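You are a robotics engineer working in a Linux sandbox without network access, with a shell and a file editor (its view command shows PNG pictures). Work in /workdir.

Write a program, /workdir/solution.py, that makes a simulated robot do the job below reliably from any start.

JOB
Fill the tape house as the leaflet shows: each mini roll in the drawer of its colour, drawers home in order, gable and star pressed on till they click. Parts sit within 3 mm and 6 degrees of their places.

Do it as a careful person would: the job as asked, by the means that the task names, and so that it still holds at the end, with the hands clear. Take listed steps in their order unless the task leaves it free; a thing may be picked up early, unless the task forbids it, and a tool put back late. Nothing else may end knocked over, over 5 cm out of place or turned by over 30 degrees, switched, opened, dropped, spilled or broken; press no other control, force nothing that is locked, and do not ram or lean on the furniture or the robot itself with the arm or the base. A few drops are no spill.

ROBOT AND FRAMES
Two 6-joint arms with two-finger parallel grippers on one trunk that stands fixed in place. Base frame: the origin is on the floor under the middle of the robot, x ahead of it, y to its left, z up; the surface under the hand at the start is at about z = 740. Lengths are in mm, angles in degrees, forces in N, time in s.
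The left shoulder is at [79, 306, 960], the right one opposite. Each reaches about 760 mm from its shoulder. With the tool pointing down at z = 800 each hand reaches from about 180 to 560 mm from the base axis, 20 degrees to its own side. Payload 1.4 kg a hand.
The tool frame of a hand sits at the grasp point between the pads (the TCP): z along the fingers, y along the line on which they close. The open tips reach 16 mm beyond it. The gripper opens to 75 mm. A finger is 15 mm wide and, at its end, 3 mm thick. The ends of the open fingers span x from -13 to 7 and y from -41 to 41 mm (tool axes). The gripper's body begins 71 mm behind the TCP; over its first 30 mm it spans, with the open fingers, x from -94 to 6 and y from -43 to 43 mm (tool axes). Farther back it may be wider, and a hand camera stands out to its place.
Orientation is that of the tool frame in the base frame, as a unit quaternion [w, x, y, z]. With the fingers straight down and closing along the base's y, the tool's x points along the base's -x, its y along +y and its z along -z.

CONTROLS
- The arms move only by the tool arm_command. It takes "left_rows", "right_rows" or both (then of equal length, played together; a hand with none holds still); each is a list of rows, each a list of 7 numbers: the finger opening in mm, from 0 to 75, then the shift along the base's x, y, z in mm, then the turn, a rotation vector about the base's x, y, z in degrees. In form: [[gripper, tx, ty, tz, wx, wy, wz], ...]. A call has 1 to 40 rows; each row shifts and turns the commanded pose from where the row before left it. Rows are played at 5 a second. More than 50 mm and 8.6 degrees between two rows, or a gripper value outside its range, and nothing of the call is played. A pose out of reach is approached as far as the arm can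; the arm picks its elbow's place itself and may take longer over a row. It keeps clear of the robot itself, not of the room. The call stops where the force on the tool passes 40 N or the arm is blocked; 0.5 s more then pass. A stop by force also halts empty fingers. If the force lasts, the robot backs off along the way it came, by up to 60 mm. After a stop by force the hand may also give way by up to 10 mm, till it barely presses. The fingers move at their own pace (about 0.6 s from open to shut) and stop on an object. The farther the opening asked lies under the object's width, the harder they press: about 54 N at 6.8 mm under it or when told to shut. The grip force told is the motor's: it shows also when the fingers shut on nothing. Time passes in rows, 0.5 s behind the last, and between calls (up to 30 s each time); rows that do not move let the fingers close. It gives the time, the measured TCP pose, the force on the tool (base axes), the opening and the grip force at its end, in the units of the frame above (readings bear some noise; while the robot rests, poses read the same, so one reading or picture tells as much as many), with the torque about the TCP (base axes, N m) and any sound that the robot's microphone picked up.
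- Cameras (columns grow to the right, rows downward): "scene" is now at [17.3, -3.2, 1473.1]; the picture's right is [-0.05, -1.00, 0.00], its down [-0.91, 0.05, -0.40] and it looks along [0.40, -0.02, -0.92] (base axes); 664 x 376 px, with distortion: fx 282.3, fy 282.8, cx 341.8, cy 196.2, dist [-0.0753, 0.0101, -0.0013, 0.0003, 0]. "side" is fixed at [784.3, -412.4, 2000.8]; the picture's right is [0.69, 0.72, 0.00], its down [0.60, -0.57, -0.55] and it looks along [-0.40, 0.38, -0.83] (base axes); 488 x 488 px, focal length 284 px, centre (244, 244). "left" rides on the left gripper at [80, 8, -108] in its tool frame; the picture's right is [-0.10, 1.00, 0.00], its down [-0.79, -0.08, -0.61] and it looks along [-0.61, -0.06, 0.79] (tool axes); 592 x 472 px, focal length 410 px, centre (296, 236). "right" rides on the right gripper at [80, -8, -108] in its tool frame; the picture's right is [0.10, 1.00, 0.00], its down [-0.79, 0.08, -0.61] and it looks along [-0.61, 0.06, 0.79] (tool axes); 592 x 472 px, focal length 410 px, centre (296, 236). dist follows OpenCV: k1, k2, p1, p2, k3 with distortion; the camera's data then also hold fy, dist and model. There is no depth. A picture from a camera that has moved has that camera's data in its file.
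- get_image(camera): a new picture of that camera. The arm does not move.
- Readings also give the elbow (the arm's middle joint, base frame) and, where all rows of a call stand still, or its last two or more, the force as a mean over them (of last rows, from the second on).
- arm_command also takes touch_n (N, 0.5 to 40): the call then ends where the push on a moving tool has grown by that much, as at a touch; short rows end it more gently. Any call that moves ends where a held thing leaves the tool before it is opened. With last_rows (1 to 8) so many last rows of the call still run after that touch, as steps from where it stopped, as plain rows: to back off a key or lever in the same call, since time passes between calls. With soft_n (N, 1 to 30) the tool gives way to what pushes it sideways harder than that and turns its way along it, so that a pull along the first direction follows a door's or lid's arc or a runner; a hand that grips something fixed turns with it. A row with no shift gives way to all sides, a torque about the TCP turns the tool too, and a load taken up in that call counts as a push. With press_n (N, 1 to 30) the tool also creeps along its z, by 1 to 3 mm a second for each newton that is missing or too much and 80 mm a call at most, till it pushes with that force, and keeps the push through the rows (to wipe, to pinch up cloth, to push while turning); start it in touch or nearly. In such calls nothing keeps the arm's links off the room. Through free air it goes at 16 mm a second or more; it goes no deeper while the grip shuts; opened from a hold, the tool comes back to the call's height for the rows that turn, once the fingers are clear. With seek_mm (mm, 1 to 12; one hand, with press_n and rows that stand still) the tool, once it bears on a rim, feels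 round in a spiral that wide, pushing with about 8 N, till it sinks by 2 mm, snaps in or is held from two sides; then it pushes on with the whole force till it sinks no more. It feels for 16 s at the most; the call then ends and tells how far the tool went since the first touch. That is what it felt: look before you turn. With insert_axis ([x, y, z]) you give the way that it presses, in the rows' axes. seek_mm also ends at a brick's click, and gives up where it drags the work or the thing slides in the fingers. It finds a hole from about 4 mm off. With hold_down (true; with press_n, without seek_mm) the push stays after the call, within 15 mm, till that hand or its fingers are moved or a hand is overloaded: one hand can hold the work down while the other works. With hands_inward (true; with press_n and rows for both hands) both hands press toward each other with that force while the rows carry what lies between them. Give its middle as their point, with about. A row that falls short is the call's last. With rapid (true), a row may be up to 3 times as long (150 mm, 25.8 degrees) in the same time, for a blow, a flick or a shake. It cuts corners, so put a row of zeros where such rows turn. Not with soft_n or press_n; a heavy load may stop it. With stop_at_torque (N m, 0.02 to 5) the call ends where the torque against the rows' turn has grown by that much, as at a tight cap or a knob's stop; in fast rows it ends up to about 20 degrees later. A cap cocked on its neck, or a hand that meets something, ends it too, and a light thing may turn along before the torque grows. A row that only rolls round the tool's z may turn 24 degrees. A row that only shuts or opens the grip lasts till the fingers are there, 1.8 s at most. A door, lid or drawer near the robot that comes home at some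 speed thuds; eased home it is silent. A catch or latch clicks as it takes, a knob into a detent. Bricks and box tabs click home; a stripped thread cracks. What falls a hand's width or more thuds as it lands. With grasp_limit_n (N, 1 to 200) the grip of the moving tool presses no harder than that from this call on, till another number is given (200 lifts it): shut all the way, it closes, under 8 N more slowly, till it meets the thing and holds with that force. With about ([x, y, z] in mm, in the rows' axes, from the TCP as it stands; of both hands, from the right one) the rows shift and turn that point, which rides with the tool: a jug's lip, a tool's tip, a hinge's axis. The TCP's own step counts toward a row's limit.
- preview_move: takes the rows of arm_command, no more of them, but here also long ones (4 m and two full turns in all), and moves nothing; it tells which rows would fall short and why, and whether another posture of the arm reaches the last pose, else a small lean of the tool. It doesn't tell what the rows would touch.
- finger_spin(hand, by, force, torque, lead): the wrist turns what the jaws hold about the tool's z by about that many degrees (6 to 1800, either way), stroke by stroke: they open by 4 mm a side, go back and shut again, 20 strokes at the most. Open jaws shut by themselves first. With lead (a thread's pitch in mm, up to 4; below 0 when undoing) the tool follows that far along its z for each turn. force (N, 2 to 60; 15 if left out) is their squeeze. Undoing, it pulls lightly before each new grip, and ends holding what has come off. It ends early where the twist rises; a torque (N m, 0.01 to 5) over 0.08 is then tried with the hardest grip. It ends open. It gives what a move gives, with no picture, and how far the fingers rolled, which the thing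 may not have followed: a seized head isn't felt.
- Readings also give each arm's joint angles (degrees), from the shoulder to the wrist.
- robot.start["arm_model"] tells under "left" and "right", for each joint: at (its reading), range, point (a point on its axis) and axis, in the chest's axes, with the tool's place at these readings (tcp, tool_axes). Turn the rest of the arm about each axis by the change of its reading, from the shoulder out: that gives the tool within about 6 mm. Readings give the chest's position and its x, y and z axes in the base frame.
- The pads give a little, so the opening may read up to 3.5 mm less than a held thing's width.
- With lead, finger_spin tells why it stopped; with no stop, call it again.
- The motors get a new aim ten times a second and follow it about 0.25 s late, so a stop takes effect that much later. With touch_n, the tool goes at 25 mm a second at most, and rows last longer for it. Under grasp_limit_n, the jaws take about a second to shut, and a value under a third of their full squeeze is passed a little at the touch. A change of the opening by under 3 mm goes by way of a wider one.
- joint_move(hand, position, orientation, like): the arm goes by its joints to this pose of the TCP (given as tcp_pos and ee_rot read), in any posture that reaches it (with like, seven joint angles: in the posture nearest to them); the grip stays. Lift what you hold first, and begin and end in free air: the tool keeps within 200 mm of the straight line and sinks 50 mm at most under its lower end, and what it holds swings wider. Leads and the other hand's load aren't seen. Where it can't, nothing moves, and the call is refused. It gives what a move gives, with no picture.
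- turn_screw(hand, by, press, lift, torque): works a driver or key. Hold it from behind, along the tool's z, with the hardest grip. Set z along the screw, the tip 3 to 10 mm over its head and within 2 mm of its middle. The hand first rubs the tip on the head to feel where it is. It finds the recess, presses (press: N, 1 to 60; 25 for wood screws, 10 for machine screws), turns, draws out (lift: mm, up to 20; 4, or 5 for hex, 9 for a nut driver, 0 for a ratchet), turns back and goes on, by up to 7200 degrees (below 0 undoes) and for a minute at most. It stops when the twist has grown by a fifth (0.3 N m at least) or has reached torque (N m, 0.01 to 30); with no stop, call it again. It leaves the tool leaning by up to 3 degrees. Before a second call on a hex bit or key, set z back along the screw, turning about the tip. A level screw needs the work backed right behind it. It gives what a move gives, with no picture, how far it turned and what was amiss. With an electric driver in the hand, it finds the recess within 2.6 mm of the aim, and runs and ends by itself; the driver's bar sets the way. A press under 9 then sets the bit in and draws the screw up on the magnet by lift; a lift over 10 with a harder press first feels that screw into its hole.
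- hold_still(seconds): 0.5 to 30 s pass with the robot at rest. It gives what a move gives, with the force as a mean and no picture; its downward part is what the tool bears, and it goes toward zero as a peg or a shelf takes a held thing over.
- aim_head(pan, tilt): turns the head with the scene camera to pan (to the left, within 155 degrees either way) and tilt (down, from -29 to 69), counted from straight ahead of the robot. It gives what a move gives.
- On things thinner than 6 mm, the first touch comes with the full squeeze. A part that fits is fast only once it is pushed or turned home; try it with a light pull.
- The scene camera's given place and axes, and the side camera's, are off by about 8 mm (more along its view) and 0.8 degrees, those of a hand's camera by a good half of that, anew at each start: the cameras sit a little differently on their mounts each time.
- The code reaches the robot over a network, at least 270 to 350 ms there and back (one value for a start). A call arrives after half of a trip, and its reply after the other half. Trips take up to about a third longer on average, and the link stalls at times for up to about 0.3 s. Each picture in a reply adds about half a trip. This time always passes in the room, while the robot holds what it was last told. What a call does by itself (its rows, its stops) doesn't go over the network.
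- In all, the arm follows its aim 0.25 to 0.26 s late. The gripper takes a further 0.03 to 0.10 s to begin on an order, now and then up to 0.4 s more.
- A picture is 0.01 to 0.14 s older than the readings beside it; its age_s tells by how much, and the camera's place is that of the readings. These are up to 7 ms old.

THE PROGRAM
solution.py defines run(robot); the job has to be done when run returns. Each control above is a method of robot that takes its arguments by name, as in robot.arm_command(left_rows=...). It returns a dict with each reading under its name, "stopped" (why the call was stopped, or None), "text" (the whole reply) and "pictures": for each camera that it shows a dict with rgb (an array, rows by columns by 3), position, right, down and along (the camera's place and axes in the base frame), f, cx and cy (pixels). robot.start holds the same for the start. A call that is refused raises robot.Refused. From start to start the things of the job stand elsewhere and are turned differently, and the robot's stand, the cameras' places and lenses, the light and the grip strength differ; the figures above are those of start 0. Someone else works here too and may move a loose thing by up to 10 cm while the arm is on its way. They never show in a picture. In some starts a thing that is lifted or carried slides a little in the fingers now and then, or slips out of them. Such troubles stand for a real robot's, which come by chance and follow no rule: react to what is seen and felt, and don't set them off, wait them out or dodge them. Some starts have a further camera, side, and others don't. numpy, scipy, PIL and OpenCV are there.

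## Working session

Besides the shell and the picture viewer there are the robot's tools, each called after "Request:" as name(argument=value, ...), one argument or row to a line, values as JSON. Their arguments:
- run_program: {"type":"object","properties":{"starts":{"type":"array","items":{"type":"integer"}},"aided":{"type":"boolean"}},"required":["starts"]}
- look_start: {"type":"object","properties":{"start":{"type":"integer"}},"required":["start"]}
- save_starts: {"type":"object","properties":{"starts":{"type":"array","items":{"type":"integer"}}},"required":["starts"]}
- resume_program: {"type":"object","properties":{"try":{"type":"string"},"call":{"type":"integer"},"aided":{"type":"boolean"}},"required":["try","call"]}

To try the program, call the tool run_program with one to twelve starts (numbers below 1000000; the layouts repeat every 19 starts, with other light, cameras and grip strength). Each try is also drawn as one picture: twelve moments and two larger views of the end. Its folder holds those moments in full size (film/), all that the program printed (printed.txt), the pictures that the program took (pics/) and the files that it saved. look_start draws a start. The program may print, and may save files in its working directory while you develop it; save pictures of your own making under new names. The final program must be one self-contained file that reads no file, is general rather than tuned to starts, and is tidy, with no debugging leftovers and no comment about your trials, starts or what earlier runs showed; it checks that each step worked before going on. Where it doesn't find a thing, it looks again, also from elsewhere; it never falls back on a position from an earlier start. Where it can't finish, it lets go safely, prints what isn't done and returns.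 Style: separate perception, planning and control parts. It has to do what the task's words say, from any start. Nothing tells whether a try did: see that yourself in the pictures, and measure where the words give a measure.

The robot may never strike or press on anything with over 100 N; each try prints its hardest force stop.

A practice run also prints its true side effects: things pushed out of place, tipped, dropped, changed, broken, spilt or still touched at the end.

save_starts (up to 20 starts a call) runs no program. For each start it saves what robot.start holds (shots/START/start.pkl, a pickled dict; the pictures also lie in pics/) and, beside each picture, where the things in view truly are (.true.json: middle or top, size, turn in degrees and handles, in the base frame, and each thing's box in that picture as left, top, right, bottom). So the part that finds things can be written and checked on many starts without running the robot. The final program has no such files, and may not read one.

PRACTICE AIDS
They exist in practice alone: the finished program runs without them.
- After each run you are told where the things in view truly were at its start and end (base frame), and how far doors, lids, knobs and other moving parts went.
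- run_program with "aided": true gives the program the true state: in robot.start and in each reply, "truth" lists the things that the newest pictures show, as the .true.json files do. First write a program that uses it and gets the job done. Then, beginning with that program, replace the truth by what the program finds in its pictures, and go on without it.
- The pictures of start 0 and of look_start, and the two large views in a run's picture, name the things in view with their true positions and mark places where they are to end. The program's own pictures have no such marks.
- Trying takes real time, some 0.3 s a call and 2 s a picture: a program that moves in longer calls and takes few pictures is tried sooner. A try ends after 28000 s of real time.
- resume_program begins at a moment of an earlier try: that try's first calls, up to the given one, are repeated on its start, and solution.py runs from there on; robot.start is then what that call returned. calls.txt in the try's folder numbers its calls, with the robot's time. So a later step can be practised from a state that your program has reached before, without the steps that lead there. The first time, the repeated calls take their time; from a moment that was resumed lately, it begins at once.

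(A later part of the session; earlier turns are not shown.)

```bash
cd /workdir/dev; cat > k7.py <<'E'
# drop statistics
from replay import *
import lib
def one(run):
  out=[]
  def setup(G):
    rel=G['release'];di=G['drop_in'];st={}
    def release(arm,op):
        if arm.load.shape is G['ROLL'] and 'd' in st: T=G['inverse'](st['d'].pose)@arm.load.pose;st['pre']=T[:3,3];st['lean']=G['lean_of'](T);A=G['inverse'](st['d'].pose)@arm.pose;st['y']=A[:2,1];st['tilt']=180-G['lean_of'](A)
        return rel(arm,op)
    def drop_in(arm,d,*a):
        r=arm.load;st['d']=d;n0=G['R'].n;di(arm,d,*a);del st['d']
        T=G['R'].last.get('truth') or [];D=[t for t in T if t['name']=='little drawer' and np.linalg.norm(np.subtract(t['centre'],d.pose[:3,3])[:2])<30]
        R=[t for t in T if t['name']=='mini roll' and D and np.linalg.norm(np.subtract(t['centre'],D[0]['centre']))<15]
        tr=(lib.inverse(lib.upright(*D[0]['centre'],D[0]['yaw']+90)@lib.shift(6))@np.r_[R[0]['centre'],1])[:2] if R else ''
        out.append('%s n%d(%d) %s pre %s lean %.1f post %s true %s closing %s tilt %.0f'%(run[-7:],G['R'].n,G['R'].n-n0,d.name,st['pre'],st['lean'],r.place[:2,3],tr,st['y'],st['tilt']))
    G['release']=release;G['drop_in']=drop_in
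  replay(run,setup=setup,quiet=True);return out
if __name__=='__main__':
  from multiprocessing import Pool
  for o in Pool(2).imap(one,sys.argv[1:]): print('\n'.join(o))
E
python3 k7.py ../runs/018_start18 ../runs/017_start{0,14,18} ../runs/018_start{0,11,14} | grep pre; sed -n '/^\[295 /,/^\[312 /p' ../runs/018_start18/notes.txt | cut -c1-140;  python3 sh1.py ../runs/018_start18 157 307
```

```text
start18 n111(7) red pre [ 0.8 -0.4 22.7] lean 0.2 post [0.1 0.2] true [-0.  -0.1] closing [ 1.  -0.2] tilt 16
start18 n201(17) white pre [ 1.2  0.7 22.2] lean 0.7 post [1.  0.5] true [1.  0.4] closing [-0.9 -0.5] tilt 1
start18 n272(11) green pre [ 0.1 -0.3 21. ] lean 3.2 post [-0.1  2.1] true [0.3 2.3] closing [-1.   0.2] tilt 2
start18 n329(9) yellow pre [ 0.4 -0.2 26.2] lean 0.8 post [ 1.6 -0.6] true [ 2.1 -0.3] closing [-1.   0.1] tilt 31
start18 n394(9) blue pre [-0.9 -0.6 24. ] lean 1.2 post [ 0.4 -1.7] true [ 0.1 -1.8] closing [ 0.6 -0.8] tilt 0
start18 n579(7) orange pre [ 0.3 -0.2 21.8] lean 0.2 post [0.3 0.4] true [ 0.  -0.8] closing [0.9 0.5] tilt 1
start18 n639(7) purple pre [ 0.7 -0.6 22.4] lean 0.2 post [ 0.6 -0.8] true [ 0.1 -0.6] closing [-0.6 -0.8] tilt 0
start18 n716(11) pink pre [-0.3 -0.2 23.5] lean 1.6 post [2.3 1.1] true  closing [-0.9 -0.5] tilt 1
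_start0 n135(7) red pre [-0.2 -1.1 25.6] lean 0.2 post [-0.4 -1.2] true [-0.6 -0.5] closing [ 1.  -0.2] tilt 2
start14 n203(17) red pre [ 1.1 -1.2 26.8] lean 1.1 post [ 2.8 -0.5] true [ 3.  -0.2] closing [-0.7  0.7] tilt 0
start14 n253(13) white pre [-0.1 -0.9 26.9] lean 2.7 post [-0.5 -0.7] true [ 0.8 -1.5] closing [0.7 0.7] tilt 32
start14 n335(7) green pre [-0.8 -0.3 22.5] lean 0.2 post [-0.3 -0.3] true [-0.   0.4] closing [0.6 0.8] tilt 4
start18 n113(13) red pre [ 0.3 -0.1 26.7] lean 0.3 post [ 1.1 -0.5] true [ 1.  -0.8] closing [-0.  1.] tilt 16
_start0 n131(7) red pre [-0.6 -0.6 25.3] lean 0.1 post [-1.7 -0.9] true [-3.  -0.9] closing [ 0.6 -0.8] tilt 1
start11 n166(21) red pre [ 2.3 -0.5 31.9] lean 0.5 post [ 2.8 -0.4] true [ 3.  -0.8] closing [-0.3  0.9] tilt 2
start14 n162(18) red pre [-0.2  0.2 24.5] lean 0.1 post [ 1.1 -0.6] true [ 0.7 -0.5] closing [0. 1.] tilt 1
[295 484]    str err [ 0.3  2.  -0.7  0.6  0.3 -0.1] w59.6
[297 486]    see house 0.63/0.80 m0
[298 489]    str err [-6.4 -0.7 -0.2 -1.   0.1  0.6] w25.5
[299 492]    str err [-0.4 -1.8 -1.4 -0.2 -0.1  0.1] w25.5
[301 492]    see house 0.68/0.77 m0 green drawer 0.60/0.24 m0 [-0.3 -0.2 -0.   0.   0.   0.4]
[301 492] stow yellow
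[301 492] bring_house
[301 492] fill yellow
[301 492] fetch yellow roll
[301 492] pick left yellow roll Grasp(w35 tilt30)
[304 502]    see yellow roll 0.46/1.00 m0
[305 504]    str err [-0.1 -0.4 -0.3 -0.1  0.1 -0.1] w55.6
[307 504] !! the yellow roll does not show where it should
[307 504]    see yellow roll None m7
[307 504] find yellow roll
[310 514] stow yellow
[310 514] bring_house
[310 514] fill yellow
[310 514] fetch yellow roll
[310 514] pick left yellow roll Grasp(w35 tilt30)
[313 522]    see yellow roll 0.50/1.00 m0
[314 525]    str err [-0.1 -1.6  0.6 -0.2 -0.6 -0.2] w55.6
[315 525]    see yellow roll 0.57/1.00 m0
[316 527]    nudge [-0.5 -2.5  1.2] -> [-1.9  0.2 -2.6] J [1, 2, 3, 4, 5, 6]
[317 527]    see yellow roll 0.59/1.00 m0
[317 527] clasp left yellow roll Grasp(w35 tilt30)
[319 531]    str err [ 0.6  1.7 -0.4  0.4  0.1  0.3] w33.2
[320 531]    see yellow roll 0.63/0.92 m0 [-0.  -0.  -0.   0.7  0.5 -0. ]
[320 531] drop_in left yellow drawer 119.99999999999999
[322 535]    see yellow drawer 0.61/0.87 m0 yellow roll 0.60/0.92 m0 [-0.1 -0.1 -0.1  0.9  0.7 -0. ]
[323 537]    str err [ 0.7  0.4  0.9  0.2 -0.1 -0.1] w33.2
[324 537]    see yellow drawer 0.63/0.75 m0 yellow roll 0.61/0.92 m0 [-0.1 -0.1 -0.   1.   0.8 -0. ]
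[325 539]    nudge [0.9 0.7 1.1] -> [-0.1 -0.5 -0.5] J [1, 2, 3, 4, 5, 6]
[326 539]    see yellow drawer 0.61/0.74 m0 yellow roll 0.63/0.92 m0 [-0.2 -0.  -0.   1.   0.9  0. ]
[326 539] release left 47.0
[328 543]    str err [ 0.2 -0.1  0.4 -0.   0.2 -0. ] w47.1
[329 543]    see yellow drawer 0.58/0.92 m0 yellow roll 0.71/0.72 m0 [ 1.6 -0.6  0.  -0.  -0.   0. ]
[329 543] pick left yellow drawer Grasp(w48 tilt33)
[331 548]    see yellow drawer 0.60/0.93 m0
[332 550]    str err [ 1.3  0.1 -0.5 -0.1 -0.  -0. ] w68.5
[333 550]    see yellow drawer 0.49/1.00 m0
[334 552]    nudge [ 0.8 -0.1 -2.3] -> [-0.6 -0.8 -2.6] J [1, 2, 3, 4, 5, 6]
[335 552]    see yellow drawer 0.53/1.00 m0
[335 552] clasp left yellow drawer Grasp(w48 tilt33)
[337 557]    str err [ 2.3  0.8  2.3  0.1 -0.5  0.2] w47.9
[338 557]    see yellow drawer 0.39/0.95 m0 [-0.7 -0.1  0.6  0.1  0.3 -0.1]
[338 557] run
[340 565]    see house 0.60/0.45 m0 yellow drawer 0.44/0.97 m0 [-0.7 -0.1  0.6  0.1  0.1 -0.1]
[341 568]    str err [-1.4  0.8 -0.6  0.  -0.   0.1] w47.9
[342 568]    see house 0.59/0.45 m0 yellow drawer 0.45/0.97 m0 [-0.7 -0.1  0.7  0.1  0.  -0.1]
[343 570]    nudge [-2.1  0.1 -2.1] -> [ 1.2 -0.6  0.5] J [1, 2, 3, 4, 5, 6]
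[344 570]    see house 0.61/0.42 m0 yellow drawer 0.45/0.97 m0 [-0.7 -0.1  0.7  0.1 -0.  -0.2]
[345 572]    nudge [ 1.6 -1.   1.2] -> [ 0.4  1.9 -1.9] J [1, 2, 3, 4, 5, 6]
[346 572]    see house 0.60/0.43 m0 yellow drawer 0.48/0.97 m0 [-0.7 -0.1  0.7  0.1 -0.1 -0.2]
[347 574]    nudge [ 0.7  1.9 -1.9] -> [-1.7  1.9 -1.5] J [1, 2, 3, 4, 5, 6]
[348 574]    see house 0.62/0.44 m0 yellow drawer 0.45/0.98 m0 [-0.7 -0.1  0.8  0.1 -0.1 -0.2]
[349 578]    str err [-1.8  0.4 -2.   0.3 -0.   0.1] w47.9
[350 578]    see house 0.60/0.44 m0 yellow drawer 0.42/0.98 m0 [-0.7 -0.1  0.8  0.1 -0.1 -0.2]
[350 578]    feel (5.5, 1.0, 4.5) -> 3.1 [5.6 4. ]
[351 580]    str err [-0.8 -4.5  3.   0.1 -0.6 -0.4] w47.9
[352 580]    see house 0.64/0.42 m0 yellow drawer 0.46/0.98 m0 [-0.8 -0.1  0.8  0.1 -0.1 -0.3]
[352 580]    feel (5.5, 1.0, -2.5) -> 4.7 [3.6 2. ]
[353 582]    str err [-1.  -5.9  3.5 -0.6 -0.8 -0.3] w47.7
[354 582]    see house 0.63/0.41 m0 yellow drawer 0.54/0.93 m0 [-0.8 -0.5  0.4  0.4  0.5 -1.2]
[354 582]    feel (5.5, 1.0, -4.0) -> 5.8 [4.4 1.7]
[355 585]    str err [ 0.7 -8.3  5.  -1.3 -1.1 -0.5] w47.7
[356 585]    see house 0.65/0.43 m0 yellow drawer 0.54/0.93 m0 [-0.8 -0.6  0.4  0.4  0.5 -1.4]
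[356 585]    feel (5.5, 1.0, -5.5) -> 6.4 [4.4 2. ]
[357 588]    str err [-0.3 -0.8 -0.6  0.1 -0.1 -0. ] w47.7
[358 588]    see house 0.60/0.44 m0 yellow drawer 0.49/0.93 m0 [-0.7 -0.6  0.4  0.4  0.5 -1.4]
[359 591]    str err [-1.7  1.  -1.6  0.1  0.1 -0.1] w47.7
[360 591]    see house 0.61/0.44 m0 yellow drawer 0.52/0.93 m0 [-0.8 -0.6  0.4  0.4  0.5 -1.4]
[361 593]    nudge [-1.5 -0.  -1.3] -> [-0.3  0.6 -1. ] J [1, 2, 3, 4, 5, 6]
[362 593]    see house 0.62/0.44 m0 yellow drawer 0.50/0.93 m0 [-0.8 -0.6  0.4  0.3  0.5 -1.5]
[363 596]    str err [-0.8  2.1 -2.3  0.5  0.6  0.1] w47.7
[364 596]    see house 0.63/0.45 m0 yellow drawer 0.53/0.93 m0 [-0.8 -0.6  0.4  0.3  0.5 -1.5]
[364 596]    feel (5.5, 1.0, 4.5) -> 4.5 [3.3 2.8]
[365 598]    str err [ 0.7 -2.6  3.1 -0.2 -0.2 -0.2] w47.7
[366 598]    see house 0.60/0.45 m0 yellow drawer 0.54/0.93 m0 [-0.9 -0.7  0.4  0.3  0.5 -1.5]
[366 598]    feel (5.5, 1.0, -2.5) -> 6.0 [1.5 1.7]
[367 606]    str err [-3.5  0.3  0.1  0.1  0.3 -0.6] w47.7
[368 606]    see house 0.61/0.48 m0 yellow drawer 0.47/0.78 m0 [-0.9 -0.7  0.4  0.3  0.5 -1.5]
[368 606]    feel (16.0, 0.35, -1.0) -> 13.7 [0.7 1.2]
[369 612]    str err [-3.2  0.8 -0.4  0.3  0.2 -0.4] w47.7
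[370 612]    see house 0.60/0.48 m0 yellow drawer 0.46/0.67 m0 [-0.9 -0.7  0.5  0.3  0.5 -1.5]
[370 612]    feel (30.0, 0.0, 0.9) -> 27.3 [0.4 0.5]
[370 612] release left 60.0
[371 614] push_home left house yellow drawer
[372 617]    str err [ 1.6 -1.6  1.1 -0.1 -0.  -0.2] w59.8
[374 620]    see house 0.68/0.54 m0
[375 623]    str err [-6.   0.7 -1.3  0.5  0.2 -0.4] w25.9
[376 626]    str err [-0.6  0.1 -1.5 -0.  -0.1  0.1] w25.9
[377 626]    see house 0.69/0.59 m0 yellow drawer 0.54/0.29 m0 [-0.4  0.1  0.  -0.   0.1 -0.6]
[377 626] stow blue
[377 626] bring_house
[377 626] fill blue
[377 626] fetch blue roll
[377 626] pick right blue roll Grasp(w35 tilt0)
[380 634]    see blue roll 0.69/1.00 m0
[381 637]    str err [ 0.7 -1.4 -0.6 -0.1  0.  -0.2] w54.6
[382 637]    see blue roll 0.70/1.00 m0
[382 637] clasp right blue roll Grasp(w35 tilt0)
[384 641]    str err [-0.1  0.1 -0.4  0.2  0.6 -0. ] w33.4
[385 641]    see blue roll 0.68/0.92 m0 [ 0.  -0.1  0.3  0.3  0.  -0. ]
[385 641] drop_in right blue drawer -40.0
[387 645]    see blue drawer 0.76/0.66 m0 blue roll 0.70/0.92 m0 [ 0.   0.   0.4  0.4  0.1 -0. ]
[388 647]    str err [-0.9  0.3 -1.   0.  -0.   0.2] w33.4
[389 647]    see blue drawer 0.79/0.69 m0 blue roll 0.69/0.92 m0 [ 0.1  0.   0.4  0.4  0.1 -0. ]
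[390 649]    nudge [-0.9  0.9 -0.9] -> [-0.8 -1.8 -0.3] J [1, 2, 3, 4, 5, 6]
[391 649]    see blue drawer 0.79/0.66 m0 blue roll 0.70/0.92 m0 [ 0.1  0.   0.5  0.4  0.  -0. ]
[391 649] release right 47.0
[393 653]    str err [-1.3  0.5 -1.3  0.   0.1 -0. ] w47.1
[394 653]    see blue drawer 0.75/0.92 m0 blue roll 0.65/0.97 m0 [ 0.4 -1.7  0.1 -0.   0.   0. ]
[394 653] pick right blue drawer Grasp(w48 tilt33)
[396 659]    see blue drawer 0.53/0.94 m0
[397 662]    str err [ 0.7  0.2  0.5 -0.2 -0.1  0.1] w68.2
[398 662]    see blue drawer 0.49/0.99 m0
[398 662] clasp right blue drawer Grasp(w48 tilt33)
[400 667]    str err [-0.4  0.3 -0.6  0.1  0.2  0. ] w47.6
[401 667]    see blue drawer 0.52/0.94 m0 [ 0.1  0.1  0.6 -0.1  1.1  0. ]
[401 667] run
[403 673]    see house 0.57/0.45 m0 blue drawer 0.50/0.94 m0 [ 0.1  0.1  0.6 -0.1  1.2  0. ]
[404 676]    str err [-1.5 -0.6 -2.1  0.1  0.1 -0.1] w47.6
[405 676]    see house 0.60/0.42 m0 blue drawer 0.51/0.94 m0 [ 0.   0.1  0.6 -0.1  1.2  0. ]
[406 679]    nudge [-3.1 -0.9 -2.9] -> [-0.   0.8  0.8] J [1, 2, 3, 4, 5, 6]
[407 679]    see house 0.60/0.44 m0 blue drawer 0.52/0.94 m0 [-0.   0.1  0.6 -0.1  1.2  0. ]
[408 681]    nudge [1.  1.3 1.1] -> [1.7 2.  2.2] J [1, 2, 3, 4, 5, 6]
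[409 681]    see house 0.62/0.44 m0 blue drawer 0.46/0.94 m0 [-0.   0.1  0.5 -0.1  1.2  0.1]
[410 683]    nudge [2.1 2.6 2.4] -> [-0.7 -0.6  0.2] J [1, 2, 3, 4, 5, 6]
[411 683]    see house 0.60/0.44 m0 blue drawer 0.51/0.94 m0 [-0.1  0.2  0.5 -0.1  1.2  0.1]
[412 686]    str err [-0.5  2.4 -0.2  0.1 -0.3  0.3] w47.6
[413 686]    see house 0.63/0.43 m0 blue drawer 0.52/0.94 m0 [-0.1  0.2  0.5 -0.1  1.2  0.1]
[413 686]    feel (5.5, 1.0, 4.5) -> 4.6 [2.1 5.6]
[414 688]    str err [-0.9 -2.2  3.3 -0.4  0.1 -0.1] w47.6
[415 688]    see house 0.59/0.40 m0 blue drawer 0.53/0.94 m0 [-0.   0.2  0.5 -0.1  1.2  0.1]
[415 688]    feel (5.5, 1.0, -2.5) -> 5.5 [1.3 2.1]
[416 690]    str err [ 0.2 -3.9  5.2 -1.  -0.3 -0.2] w47.6
[417 690]    see house 0.61/0.41 m0 blue drawer 0.52/0.94 m0 [-0.   0.2  0.5 -0.1  1.2  0.1]
[417 690]    feel (5.5, 1.0, -4.0) -> 5.7 [1.5 2.2]
[418 693]    str err [ 1.2 -4.8  6.6 -1.2 -0.7 -0.6] w47.6
[419 693]    see house 0.59/0.42 m0 blue drawer 0.54/0.94 m0 [-0.   0.2  0.5 -0.1  1.2  0.1]
[419 693]    feel (5.5, 1.0, -5.5) -> 6.3 [1.5 2.3]
[420 696]    str err [-0.3 -2.5 -2.4 -0.6  0.1 -0. ] w47.6
[421 696]    see house 0.57/0.46 m0 blue drawer 0.50/0.94 m0 [ 0.   0.2  0.5 -0.1  1.1  0.1]
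[422 698]    str err [-0.4 -0.8 -2.1 -0.3 -0.1  0.1] w47.6
[423 698]    see house 0.60/0.45 m0 blue drawer 0.50/0.94 m0 [ 0.   0.2  0.5 -0.1  1.1  0.1]
[424 700]    nudge [-0.9 -0.3 -2.3] -> [-0.2 -0.1 -1.3] J [1, 2, 3, 4, 5, 6]
[425 700]    see house 0.57/0.41 m0 blue drawer 0.50/0.94 m0 [ 0.   0.2  0.5 -0.1  1.1  0.1]
[426 703]    str err [-1.3 -1.6 -0.4 -0.4 -0.1 -0.3] w47.6
[427 703]    see house 0.65/0.44 m0 blue drawer 0.53/0.94 m0 [ 0.   0.2  0.5 -0.1  1.1  0.1]
[427 703]    feel (5.5, 1.0, 4.5) -> 5.1 [6.5 5.9]
[428 705]    str err [ 1.1 -2.4  3.8 -0.3 -0.3 -0.2] w47.6
[429 705]    see house 0.60/0.40 m0 blue drawer 0.55/0.94 m0 [ 0.   0.2  0.5 -0.1  1.1  0.1]
[429 705]    feel (5.5, 1.0, -2.5) -> 6.7 [1.4 2.3]
[430 707]    str err [ 1.5 -3.4  5.4 -0.6 -0.4 -0.7] w47.6
[431 707]    see house 0.61/0.41 m0 blue drawer 0.53/0.93 m0 [ 0.   0.2  0.5 -0.1  1.1  0.1]
[431 707]    feel (5.5, 1.0, -4.0) -> 6.9 [1.5 2.4]
[432 710]    str err [ 2.7 -3.8  6.8 -1.  -0.9 -0.5] w47.6
[433 710]    see house 0.59/0.42 m0 blue drawer 0.54/0.92 m0 [ 0.   0.2  0.5 -0.1  1.1  0.1]
[433 710]    feel (5.5, 1.0, -5.5) -> 7.7 [1.6 2.6]
[434 712]    str err [-0.9  0.  -0.4 -0.2  0.1 -0.2] w47.6
[435 712]    see house 0.59/0.46 m0 blue drawer 0.51/0.94 m0 [ 0.   0.2  0.5 -0.1  1.1  0.1]
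[436 715]    str err [ 0.2 -0.8  0.5  0.  -0.3  0.1] w47.6
[437 715]    see house 0.60/0.43 m0 blue drawer 0.53/0.94 m0 [ 0.   0.2  0.5 -0.1  1.1  0.1]
[438 717]    str err [-2.  -1.5 -1.  -0.3  0.2 -0.2] w47.6
[439 717]    see house 0.63/0.44 m0 blue drawer 0.53/0.94 m0 [ 0.   0.2  0.5 -0.1  1.1  0.1]
[439 717]    feel (5.5, 1.0, 4.5) -> 3.6 [6.7 4.4]
[440 720]    str err [-0.2 -2.4  4.  -0.7  0.4  0.1] w47.6
[441 720]    see house 0.60/0.41 m0 blue drawer 0.54/0.94 m0 [ 0.   0.2  0.5 -0.1  1.1  0.1]
[441 720]    feel (5.5, 1.0, -2.5) -> 5.5 [1.2 1.9]
[442 722]    str err [ 0.3 -3.8  5.3 -1.2 -0.4 -0.4] w47.6
[443 722]    see house 0.59/0.41 m0 blue drawer 0.54/0.94 m0 [ 0.   0.2  0.4 -0.1  1.1  0.1]
[443 722]    feel (5.5, 1.0, -4.0) -> 5.8 [1.4 2.2]
[444 724]    str err [ 2.3 -3.   7.  -1.3 -0.6 -0.6] w47.6
[445 724]    see house 0.59/0.42 m0 blue drawer 0.53/0.94 m0 [ 0.   0.2  0.4 -0.1  1.1  0.1]
[445 724]    feel (5.5, 1.0, -5.5) -> 6.7 [1.3 2.3]
[446 727]    str err [ 2.2  0.3 -0.3 -0.2  0.1 -0.1] w47.6
[447 727]    see house 0.58/0.45 m0 blue drawer 0.51/0.94 m0 [ 0.   0.2  0.4 -0.1  1.1  0.1]
[448 729]    str err [ 0.6  1.  -1.3  0.1 -0.   0.1] w47.6
[449 729]    see house 0.61/0.43 m0 blue drawer 0.50/0.94 m0 [ 0.   0.2  0.4 -0.1  1.1  0.1]
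[450 732]    nudge [ 0.4  1.5 -1.5] -> [-0.3 -0.3 -0.9] J [1, 2, 3, 4, 5, 6]
[451 732]    see house 0.62/0.42 m0 blue drawer 0.52/0.94 m0 [ 0.   0.2  0.4 -0.1  1.1  0.1]
[452 734]    str err [-0.6  1.9  2.  -0.  -0.   0.1] w47.6
[453 734]    see house 0.62/0.44 m0 blue drawer 0.56/0.89 m0 [ 0.   0.2  0.4 -0.1  1.1  0.1]
[453 734]    feel (5.5, 1.0, 4.5) -> 4.6 [2.9 7.7]
[454 736]    str err [-1.  -2.   2.9 -0.4  0.1 -0.1] w47.6
[455 736]    see house 0.56/0.42 m0 blue drawer 0.53/0.94 m0 [ 0.   0.2  0.4 -0.1  1.1  0.1]
[455 736]    feel (5.5, 1.0, -2.5) -> 5.1 [1.1 1.8]
[456 739]    str err [-0.3 -3.8  4.9 -0.6  0.1 -0.1] w47.6
[457 739]    see house 0.58/0.40 m0 blue drawer 0.54/0.94 m0 [ 0.1  0.2  0.4 -0.1  1.1  0.1]
[457 739]    feel (5.5, 1.0, -4.0) -> 5.4 [1.2 1.9]
[458 741]    str err [ 0.2 -5.1  6.8 -1.2 -0.2 -0.5] w47.6
[459 741]    see house 0.59/0.41 m0 blue drawer 0.54/0.94 m0 [ 0.1  0.2  0.4 -0.1  1.1  0.1]
[459 741]    feel (5.5, 1.0, -5.5) -> 5.6 [1.3 2.1]
[460 744]    str err [ 0.4 -1.9 -0.5 -0.6  0.2 -0.1] w47.6
[461 744]    see house 0.61/0.47 m0 blue drawer 0.51/0.94 m0 [ 0.1  0.2  0.4 -0.1  1.1  0.1]
[461 744] !! the blue drawer catches on the house
[461 744] set_down right
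[463 746]    see blue drawer 0.51/0.94 m0 [ 0.1  0.2  0.4 -0.1  1.1  0.1]
[464 749]    str err [-1.2 -1.9 -0.2 -0.5  0.4  0.1] w47.6
[464 749] release right 68.0
[466 752]    str err [-1.4 -0.   1.2 -0.1  0.2  0. ] w67.8
[467 752]    see blue drawer 0.51/0.93 m0
[467 752] stow blue
[467 752] bring_house
[467 752] fill blue
[467 752] pick left blue drawer Grasp(w48 tilt33)
[470 761]    see blue drawer 0.50/0.93 m0
[471 764]    str err [-1.2 -1.3  0.1 -0.4 -0.1 -0.1] w67.8
[472 764]    see blue drawer 0.48/1.00 m0
< truncated lines 227-350 >
...ange roll 0.67/0.92 m0 [-0.6 -0.   0.9  0.1  0.4 -0. ]
[576 931] release left 47.0
[578 935]    str err [ 0.6  0.7  1.   0.1 -0.1 -0.1] w46.6
[579 935]    see orange drawer 0.67/0.93 m0 orange roll 0.65/0.92 m0 [ 0.3  0.4  0.1 -0.   0.   0. ]
[579 935] pick left orange drawer Grasp(w48 tilt33)
[581 939]    see orange drawer 0.45/0.94 m0
[582 942]    str err [ 1.2 -1.2  0.4  0.   0.1  0.2] w67.7
[583 942]    see orange drawer 0.42/1.00 m0
[583 942] clasp left orange drawer Grasp(w48 tilt33)
[585 946]    str err [-0.3  1.1  0.3  0.2  0.3  0.1] w47.5
[586 946]    see orange drawer 0.55/0.89 m0 [ 1.4  0.1 -0.6 -0.   0.7  0.1]
[586 946] run
[588 949]    see house 0.58/0.43 m0 orange drawer 0.58/0.93 m0 [ 1.3  0.1 -0.5 -0.1  0.6  0.1]
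[589 952]    str err [-1.3  0.6 -1.2  0.1  0.2 -0.1] w47.5
[590 952]    see house 0.63/0.46 m0 orange drawer 0.57/0.94 m0 [ 1.2  0.1 -0.5 -0.1  0.6  0.1]
[591 954]    nudge [-1.1  0.6 -1.3] -> [ 1.5 -0.9 -0. ] J [1, 2, 3, 4, 5, 6]
[592 954]    see house 0.61/0.46 m0 orange drawer 0.58/0.94 m0 [ 1.   0.1 -0.5 -0.1  0.7  0.1]
[593 957]    nudge [ 1.6 -1.1  0.1] -> [-0.   0.7 -0.5] J [1, 2, 3, 4, 5, 6]
[594 957]    see house 0.62/0.45 m0 orange drawer 0.56/0.94 m0 [ 1.   0.1 -0.5 -0.1  0.7  0.1]
[595 959]    str err [-1.1  1.  -0.9  0.5 -0.1  0.1] w47.5
[596 959]    see house 0.58/0.49 m0 orange drawer 0.59/0.94 m0 [ 0.9  0.2 -0.4 -0.1  0.7  0.1]
[596 959]    feel (5.5, 1.0, 4.5) -> 3.7 [5.  4.8]
[597 962]    str err [-1.3 -2.6  1.9 -0.  -0.2 -0.3] w47.5
[598 962]    see house 0.61/0.50 m0 orange drawer 0.62/0.93 m0 [ 0.8  0.2 -0.4 -0.1  0.7  0.1]
[598 962]    feel (5.5, 1.0, -2.5) -> 4.6 [1.  0.9]
[599 970]    str err [-0.9 -1.1  0.9 -0.2  0.1 -0.2] w47.5
[600 970]    see house 0.62/0.51 m0 orange drawer 0.53/0.74 m0 [ 0.8  0.2 -0.4 -0.1  0.7  0.1]
[600 970]    feel (16.0, 0.35, -1.0) -> 14.6 [1.3 1. ]
[601 975]    str err [-4.7  0.9 -0.5  0.3  0.5 -0.1] w47.5
[602 975]    see house 0.67/0.41 m0 orange drawer 0.51/0.64 m0 [ 0.7  0.2 -0.4 -0.1  0.7  0.1]
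[602 975]    feel (30.0, 0.0, 0.9) -> 24.1 [0.4 0.1]
[602 975] release left 60.0
[603 977] push_home left house orange drawer
[604 981]    str err [ 2.  -0.9  0.9 -0.8 -0.   0.3] w59.3
[606 984]    see house 0.65/0.48 m0
[607 988]    str err [-6.4  1.5 -2.   1.3  0.7 -0.6] w26.6
[608 991]    str err [-0.7 -0.1 -2.2  0.4 -0.5 -0.5] w26.6
[609 991]    see house 0.64/0.55 m0 orange drawer 0.48/0.29 m0 [-0.1 -0.5  0.1  0.   0.2  0.3]
[609 991] stow purple
[609 991] bring_house
[609 991] fill purple
[609 991] fetch purple roll
[609 991] fetch purple drawer
[609 991] carry_out purple drawer Move(left c20 w48 tilt0 -> [349.  27.] yaw-3 [])
[609 991] pick left purple drawer Grasp(w48 tilt0)
[611 997]    see purple drawer 0.75/1.00 m0
[612 999]    nudge [2.6 4.3 2.5] -> [-0.4  0.9  0.8] J [1, 2, 3, 4, 5, 6]
[613 999]    see purple drawer 0.73/1.00 m0
[614 1002]    str err [ 0.5  0.1  0.3  0.   0.3 -0. ] w68.3
[615 1002]    see purple drawer 0.70/1.00 m0
[615 1002] clasp left purple drawer Grasp(w48 tilt0)
[617 1006]    str err [-0.9  0.5 -0.1  0.1  0.1 -0.1] w47.6
[618 1006]    see purple drawer 0.69/0.94 m0 [ 0.1 -0.  -0.4 -0.1 -0.  -0. ]
[618 1006] set_down left
[620 1011]    see purple drawer 0.66/0.93 m0 [ 0.2 -0.1 -0.4 -0.1 -0.1 -0.1]
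[621 1014]    str err [ 0.9 -0.9  1.7 -0.1  0.1 -0.1] w47.6
[621 1014] release left 68.0
[623 1016]    str err [ 0.6  1.2  0.5 -0.  -0.1  0.2] w67.4
[624 1016]    see purple drawer 0.79/1.00 m0
[624 1016] pick right purple roll Grasp(w35 tilt0)
[627 1025]    see purple roll 0.50/1.00 m0
[628 1028]    str err [ 0.2  0.2 -0.6 -0.  -0.2  0. ] w55.5
[629 1028]    see purple roll 0.55/1.00 m0
[629 1028] clasp right purple roll Grasp(w35 tilt0)
[631 1032]    str err [-1.1 -0.3 -0.7 -0.1  0.2 -0. ] w33.5
[632 1032]    see purple roll 0.56/0.91 m0 [ 0.   0.1 -0.1 -0.1  0.   0. ]
[632 1032] drop_in right purple drawer 39.99999999999999
[634 1036]    see purple drawer 0.66/0.63 m0 purple roll 0.56/0.91 m0 [ 0.   0.  -0.1 -0.5  0.  -0. ]
[635 1038]    str err [-0.3 -0.3  0.1 -0.1 -0.   0.1] w33.5
[636 1038]    see purple drawer 0.63/0.70 m0 purple roll 0.54/0.91 m0 [ 0.  -0.  -0.  -0.7  0.   0. ]
[636 1038] release right 47.0
[638 1042]    str err [-0.5 -0.5 -1.5 -0.3  0.3 -0. ] w47.5
[639 1042]    see purple drawer 0.63/0.93 m0 purple roll 0.56/0.91 m0 [ 0.6 -0.8  0.   0.  -0.   0. ]
[639 1042] pick left purple drawer Grasp(w48 tilt33)
[642 1052]    see purple drawer 0.50/0.92 m0
[643 1055]    str err [-0.4 -1.4  0.5 -0.3  0.2 -0.1] w67.4
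[644 1055]    see purple drawer 0.46/0.99 m0
[644 1055] clasp left purple drawer Grasp(w48 tilt33)
[646 1059]    str err [ 0.   0.8 -0.7  0.2 -0.2 -0.2] w47.3
[647 1059]    see purple drawer 0.53/0.87 m0 [ 0.1  0.1 -0.7 -0.1  1.   0. ]
[647 1059] run
[649 1062]    see house 0.59/0.38 m0 purple drawer 0.52/0.87 m0 [ 0.3  0.1 -0.7 -0.2  1.   0. ]
[650 1064]    str err [-0.6  0.7 -1.4  0.3  0.   0.1] w47.3
[651 1064]    see house 0.57/0.35 m0 purple drawer 0.54/0.87 m0 [ 0.3  0.1 -0.7 -0.2  1.   0. ]
[652 1067]    nudge [-0.1  0.4 -1.7] -> [-0.7  1.5 -1.1] J [1, 2, 3, 4, 5, 6]
[653 1067]    see house 0.60/0.36 m0 purple drawer 0.55/0.87 m0 [ 0.3  0.1 -0.7 -0.2  1.  -0. ]
[654 1069]    str err [ 0.   0.9 -1.7  0.4 -0.1  0.3] w47.3
[655 1069]    see house 0.59/0.35 m0 purple drawer 0.57/0.87 m0 [ 0.2  0.1 -0.7 -0.2  1.  -0. ]
[655 1069]    feel (5.5, 1.0, 4.5) -> 5.4 [4.6 3.9]
[656 1072]    str err [ 0.7 -3.3  2.5 -0.5 -0.3 -0.3] w47.3
[657 1072]    see house 0.52/0.33 m0 purple drawer 0.57/0.90 m0 [ 0.2  0.1 -0.7 -0.2  1.  -0. ]
[657 1072]    feel (5.5, 1.0, -2.5) -> 6.7 [2.4 1.5]
[658 1074]    str err [ 0.7 -4.8  3.8 -0.9 -0.7 -0.4] w47.3
[659 1074]    see house 0.54/0.33 m0 purple drawer 0.57/0.90 m0 [ 0.1  0.1 -0.7 -0.3  1.  -0. ]
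[659 1074]    feel (5.5, 1.0, -4.0) -> 7.0 [2.3 1.6]
[660 1076]    str err [ 1.3 -5.8  5.4 -1.  -0.9 -0.6] w47.3
[661 1076]    see house 0.55/0.34 m0 purple drawer 0.58/0.89 m0 [ 0.1  0.1 -0.7 -0.3  1.  -0. ]
[661 1076]    feel (5.5, 1.0, -5.5) -> 7.3 [2.1 1.7]
[662 1080]    str err [-0.1 -0.5 -1.2 -0.1  0.1 -0.1] w47.3
[663 1080]    see house 0.65/0.32 m0 purple drawer 0.52/0.90 m0 [ 0.1  0.1 -0.7 -0.3  1.  -0. ]
[664 1082]    str err [-0.5  0.4 -1.5 -0.3  0.2  0.3] w47.3
[665 1082]    see house 0.59/0.34 m0 purple drawer 0.52/0.90 m0 [ 0.1  0.1 -0.7 -0.3  1.  -0. ]
[666 1085]    str err [-0.5  0.2 -0.5  0.4  0.4 -0.3] w47.3
[667 1085]    see house 0.55/0.37 m0 purple drawer 0.59/0.89 m0 [ 0.1  0.1 -0.7 -0.3  1.  -0. ]
[667 1085]    feel (5.5, 1.0, 4.5) -> 5.2 [5.5 4.8]
[668 1088]    str err [ 0.3 -2.8  2.4 -0.1 -0.2 -0.4] w47.3
[669 1088]    see house 0.53/0.37 m0 purple drawer 0.58/0.90 m0 [ 0.1  0.1 -0.7 -0.3  1.  -0. ]
[669 1088]    feel (5.5, 1.0, -2.5) -> 6.2 [1.5 1.4]
[670 1096]    str err [-2.7  0.   0.7  0.3  0.2 -0.6] w47.3
[671 1096]    see house 0.57/0.35 m0 purple drawer 0.54/0.71 m0 [ 0.   0.1 -0.7 -0.3  1.  -0. ]
[671 1096]    feel (16.0, 0.35, -1.0) -> 13.8 [1.3 1. ]
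[672 1101]    str err [-4.2  0.9 -0.   0.4  0.7 -0.3] w47.3
[673 1101]    see house 0.65/0.35 m0 purple drawer 0.52/0.58 m0 [ 0.   0.1 -0.7 -0.3  1.  -0. ]
[673 1101]    feel (30.0, 0.0, 0.9) -> 25.7 [ 0.5 -0.1]
[673 1101] release left 60.0
[674 1103] push_home left house purple drawer
[675 1107]    str err [ 1.5 -1.8  1.6 -0.5 -0.   0.1] w59.5
[677 1110]    see house 0.66/0.42 m0
[678 1114]    str err [-6.6  1.2 -1.   1.2  0.5 -0.9] w26.0
[679 1116]    str err [ 0.5  1.8 -0.6  0.4 -0.3 -0.5] w26.0
[680 1116]    see house 0.69/0.46 m0 purple drawer 0.53/0.23 m0 [ 0.2 -0.2  0.1  0.   0.1  0.2]
[680 1116] stow pink
[680 1116] bring_house
[680 1116] fill pink
[680 1116] fetch pink roll
[680 1116] fetch pink drawer
[680 1116] carry_out pink drawer Move(right c63 w60 tilt40 -> [350.  28.] yaw-3 [])
[680 1116] pick right pink drawer Grasp(w60 tilt40)
[683 1125]    see pink drawer 0.60/1.00 m0
[684 1128]    str err [-2.3  1.1 -2.1  0.2  0.3  0.1] w75.0
[685 1128]    see pink drawer 0.63/1.00 m0
[686 1130]    str err [-3.1  0.8 -2.5  0.2  0.7  0. ] w75.0
[687 1130]    see pink drawer 0.65/1.00 m0
[688 1132]    nudge [-3.3  1.2 -3.2] -> [-0.3 -0.5 -2.2] J [1, 2, 3, 4, 5, 6]
[689 1132]    see pink drawer 0.71/1.00 m0
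[689 1132] clasp right pink drawer Grasp(w60 tilt40)
[691 1136]    str err [-1.8 -0.2 -4.9 -0.1  0.7 -0.1] w59.5
[692 1136]    see pink drawer 0.62/0.92 m0 [-0.1  1.   1.1 -0.1  0.  -0.1]
[692 1136] set_down right
[694 1144]    see pink drawer 0.65/0.92 m0 [-0.1  1.   1.1 -0.2  0.1 -0.2]
[695 1146]    str err [-0.1 -0.2  0.2 -0.4  0.1 -0.2] w59.5
[695 1146] release right 75.0
[697 1149]    str err [ 0.1 -0.4 -0.9 -0.1  0.2  0.1] w75.1
[698 1149]    see pink drawer 0.58/1.00 m0
[698 1149] pick right pink roll Grasp(w35 tilt0)
[700 1156]    see pink roll 0.46/1.00 m0
[701 1158]    str err [ 0.7 -0.7 -0.5 -0.1 -0.2 -0.1] w55.1
[702 1158]    see pink roll 0.49/1.00 m0
[702 1158] clasp right pink roll Grasp(w35 tilt0)
[704 1162]    str err [-0.8  0.1  0.4 -0.   0.1 -0. ] w33.2
[705 1162]    see pink roll 0.49/0.91 m0 [-0.1 -0.1  0.5  0.   0.2  0. ]
[705 1162] drop_in right pink drawer 80.0
[707 1168]    see pink drawer 0.65/0.65 m0 pink roll 0.52/0.91 m0 [-0.1 -0.2  0.6 -0.2  0.4  0. ]
[708 1171]    nudge [-2.5 -1.6  0.7] -> [-0.6 -0.2  0.8] J [1, 2, 3, 4, 5, 6]
[709 1171]    see pink drawer 0.69/0.66 m0 pink roll 0.51/0.91 m0 [-0.2 -0.2  0.6 -0.3  0.5 -0. ]
[710 1173]    str err [ 0.3  1.3 -0.4  0.2  0.   0.4] w33.2
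[711 1173]    see pink drawer 0.59/0.70 m0 pink roll 0.48/0.91 m0 [-0.2 -0.2  0.7 -0.3  0.7 -0. ]
[712 1175]    nudge [ 1.8  0.3 -0.9] -> [-1.3  0.1 -0.7] J [1, 2, 3, 4, 5, 6]
[713 1175]    see pink drawer 0.67/0.67 m0 pink roll 0.49/0.91 m0 [-0.3 -0.3  0.7 -0.3  0.7 -0. ]
[713 1175] release right 47.0
[715 1178]    str err [ 0.   0.1 -1.3 -0.5  0.4 -0. ] w47.4
[716 1178]    see pink drawer 0.66/0.88 m0 pink roll 0.47/0.88 m0 [2.3 1.1 0.1 0.  0.  0. ]
[716 1178] pick left pink drawer Grasp(w48 tilt33)
[719 1188]    see pink drawer 0.52/0.94 m0
[720 1190]    str err [ 1.4 -0.9  0.2 -0.4 -0.2  0.2] w68.0
[721 1190]    see pink drawer 0.47/1.00 m0
[721 1190] clasp left pink drawer Grasp(w48 tilt33)
[723 1195]    str err [-0.4  0.7 -0.8  0.3  0.2 -0. ] w47.7
[724 1195]    see pink drawer 0.57/0.94 m0 [ 0.2 -0.  -0.6  0.1  0.8  0. ]
[724 1195] run
[726 1198]    see house 0.61/0.30 m0 pink drawer 0.56/0.94 m0 [ 0.5 -0.  -0.8  0.1  0.8 -0. ]
[727 1200]    str err [-0.8 -0.3 -0.8 -0.   0.  -0.1] w47.7
[728 1200]    see house 0.61/0.30 m0 pink drawer 0.59/0.94 m0 [ 0.6  0.  -0.8  0.1  0.8 -0. ]
[729 1203]    str err [-0.9  0.4 -2.6  0.2  0.2 -0. ] w47.7
[730 1203]    see house 0.62/0.27 m0 pink drawer 0.61/0.94 m0 [ 0.5  0.  -0.8  0.2  0.8 -0. ]
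[730 1203]    feel (5.5, 1.0, 4.5) -> 3.5 [5.5 2.9]
[731 1205]    str err [ 0.4 -4.8  2.3 -0.2 -0.3 -0.5] w47.7
[732 1205]    see house 0.58/0.30 m0 pink drawer 0.61/0.94 m0 [ 0.5  0.  -0.9  0.2  0.9 -0. ]
[732 1205]    feel (5.5, 1.0, -2.5) -> 6.4 [3.7 1.4]
[733 1207]    str err [ 0.6 -5.8  3.4 -0.6 -0.7 -0.7] w47.7
[734 1207]    see house 0.56/0.29 m0 pink drawer 0.62/0.94 m0 [ 0.5  0.  -0.9  0.2  0.9 -0. ]
[734 1207]    feel (5.5, 1.0, -4.0) -> 6.5 [3.6 1.5]
[735 1210]    str err [ 0.6 -7.   5.1 -0.7 -0.8 -0.7] w47.7
[736 1210]    see house 0.58/0.28 m0 pink drawer 0.61/0.94 m0 [ 0.5  0.  -0.9  0.2  0.9 -0. ]
[736 1210]    feel (5.5, 1.0, -5.5) -> 6.5 [3.5 1.5]
[737 1212]    str err [ 0.8 -1.1 -0.5 -0.1  0.1 -0.2] w47.7
[738 1212]    see house 0.65/0.26 m0 pink drawer 0.59/0.94 m0 [ 0.6  0.  -0.9  0.2  0.8 -0. ]
[739 1215]    str err [-1.8  1.2 -1.4 -0.1 -0.3 -0.2] w47.7
[740 1215]    see house 0.65/0.25 m0 pink drawer 0.58/0.94 m0 [ 0.6  0.  -0.9  0.2  0.8 -0.1]
[741 1217]    nudge [-1.4  0.3 -0.9] -> [ 0.1  0.8 -1.2] J [1, 2, 3, 4, 5, 6]
[742 1217]    see house 0.63/0.26 m0 pink drawer 0.57/0.94 m0 [ 0.6  0.  -0.9  0.2  0.8 -0.1]
[743 1220]    str err [-0.2  1.  -1.6  0.3  0.5  0.3] w47.7
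[744 1220]    see house 0.56/0.30 m0 pink drawer 0.59/0.94 m0 [ 0.6  0.  -0.9  0.2  0.8 -0.1]
[744 1220]    feel (5.5, 1.0, 4.5) -> 4.8 [4.3 3.4]
[745 1223]    str err [ 1.  -4.4  2.4 -0.  -0.  -0.2] w47.7
[746 1223]    see house 0.60/0.29 m0 pink drawer 0.62/0.94 m0 [ 0.6  0.  -0.9  0.2  0.8 -0.1]
[746 1223]    feel (5.5, 1.0, -2.5) -> 6.5 [3.5 1.3]
[747 1225]    str err [ 0.5 -5.8  3.7 -0.1 -0.1 -0.5] w47.7
[748 1225]    see house 0.58/0.29 m0 pink drawer 0.62/0.94 m0 [ 0.6  0.  -0.9  0.3  0.8 -0.1]
[748 1225]    feel (5.5, 1.0, -4.0) -> 6.4 [3.5 1.3]
[749 1227]    str err [ 0.7 -7.1  5.1 -0.4 -0.4 -0.7] w47.7
[750 1227]    see house 0.55/0.29 m0 pink drawer 0.62/0.94 m0 [ 0.6  0.  -0.9  0.3  0.8 -0.1]
[750 1227]    feel (5.5, 1.0, -5.5) -> 6.4 [3.4 1.4]
[751 1230]    str err [ 2.  -3.2  1.  -0.1  0.2 -0.1] w47.7
[753 1230]    see house 0.49/0.26 m0 pink drawer 0.58/0.94 m0 [ 0.6  0.  -0.9  0.3  0.8 -0.1]
[754 1233]    str err [ 0.7 -1.  -1.3  0.2  0.1 -0.1] w47.7
[755 1233]    see house 0.62/0.31 m0 pink drawer 0.59/0.94 m0 [ 0.6  0.  -0.9  0.3  0.8 -0.1]
[756 1235]    nudge [ 1.3 -1.2 -1.4] -> [ 0.3  0.5 -0.3] J [1, 2, 3, 4, 5, 6]
[757 1235]    see house 0.62/0.26 m0 pink drawer 0.58/0.94 m0 [ 0.6  0.  -0.9  0.3  0.8 -0.1]
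[758 1238]    str err [-0.1  0.1 -0.3 -0.   0.1 -0.2] w47.7
[759 1238]    see house 0.59/0.31 m0 pink drawer 0.60/0.94 m0 [ 0.6  0.  -0.9  0.3  0.9 -0.1]
[759 1238]    feel (5.5, 1.0, 4.5) -> 5.5 [6.5 5.2]
[760 1241]    str err [ 0.7 -2.8  2.5 -0.2 -0.2 -0. ] w47.7
[761 1241]    see house 0.57/0.30 m0 pink drawer 0.61/0.94 m0 [ 0.6  0.  -0.9  0.3  0.9 -0.1]
[761 1241]    feel (5.5, 1.0, -2.5) -> 5.8 [1.2 1.1]
[762 1249]    str err [-2.  -0.4  1.   0.1  0.3 -0.3] w47.7
[763 1249]    see house 0.71/0.31 m0 pink drawer 0.48/0.74 m0 [ 0.6  0.  -0.9  0.3  0.9 -0.1]
[763 1249]    feel (16.0, 0.35, -1.0) -> 15.3 [0.6 0.8]
[764 1254]    str err [-4.   1.3 -0.6  0.6  0.3 -0.1] w47.7
[765 1254]    see house 0.73/0.27 m0 pink drawer 0.47/0.62 m0 [ 0.5  0.  -0.9  0.3  0.9 -0.1]
[765 1254]    feel (30.0, 0.0, 0.9) -> 26.1 [-0.2 -0.1]
[765 1254] release left 60.0
[766 1256] push_home left house pink drawer
[767 1259]    str err [ 1.2 -1.7  2.1 -0.5 -0.1  0.5] w59.4
[769 1262]    see house 0.73/0.27 m0
[770 1265]    str err [-5.3  0.6 -0.4  1.2  0.3 -0.9] w25.6
[771 1268]    str err [ 0.9  0.6 -1.9  0.1 -0.3 -0.2] w25.7
[772 1268]    see house 0.72/0.35 m0 pink drawer 0.59/0.25 m0 [-0.4 -0.2  0.   0.   0.   0.3]
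157 [('roll', 'yellow', None, 0), ('drawer', 'orange', np.float64(0.61), 0), ('drawer', 'white', np.float64(0.75), 0), ('house', None, np.float64(0.72), 0), ('leaflet', None, None, 0), ('drawer', 'red', None, 0), ('roll', 'red', None, 0), ('drawer', 'yellow', np.float64(0.5), 0), ("gable's rest", None, None, 0), ('gable', None, None, 0)]
307 [('roll', 'yellow', None, np.int64(2)), ('house', None, np.float64(0.54), 0), ('leaflet', None, np.float64(0.83), 0), ('roll', 'blue', None, np.int64(0)), ('roll', 'pink', None, np.int64(0)), ("star's block", None, None, 0), ('star', None, None, 0), ('drawer', 'pink', None, 0)]
```

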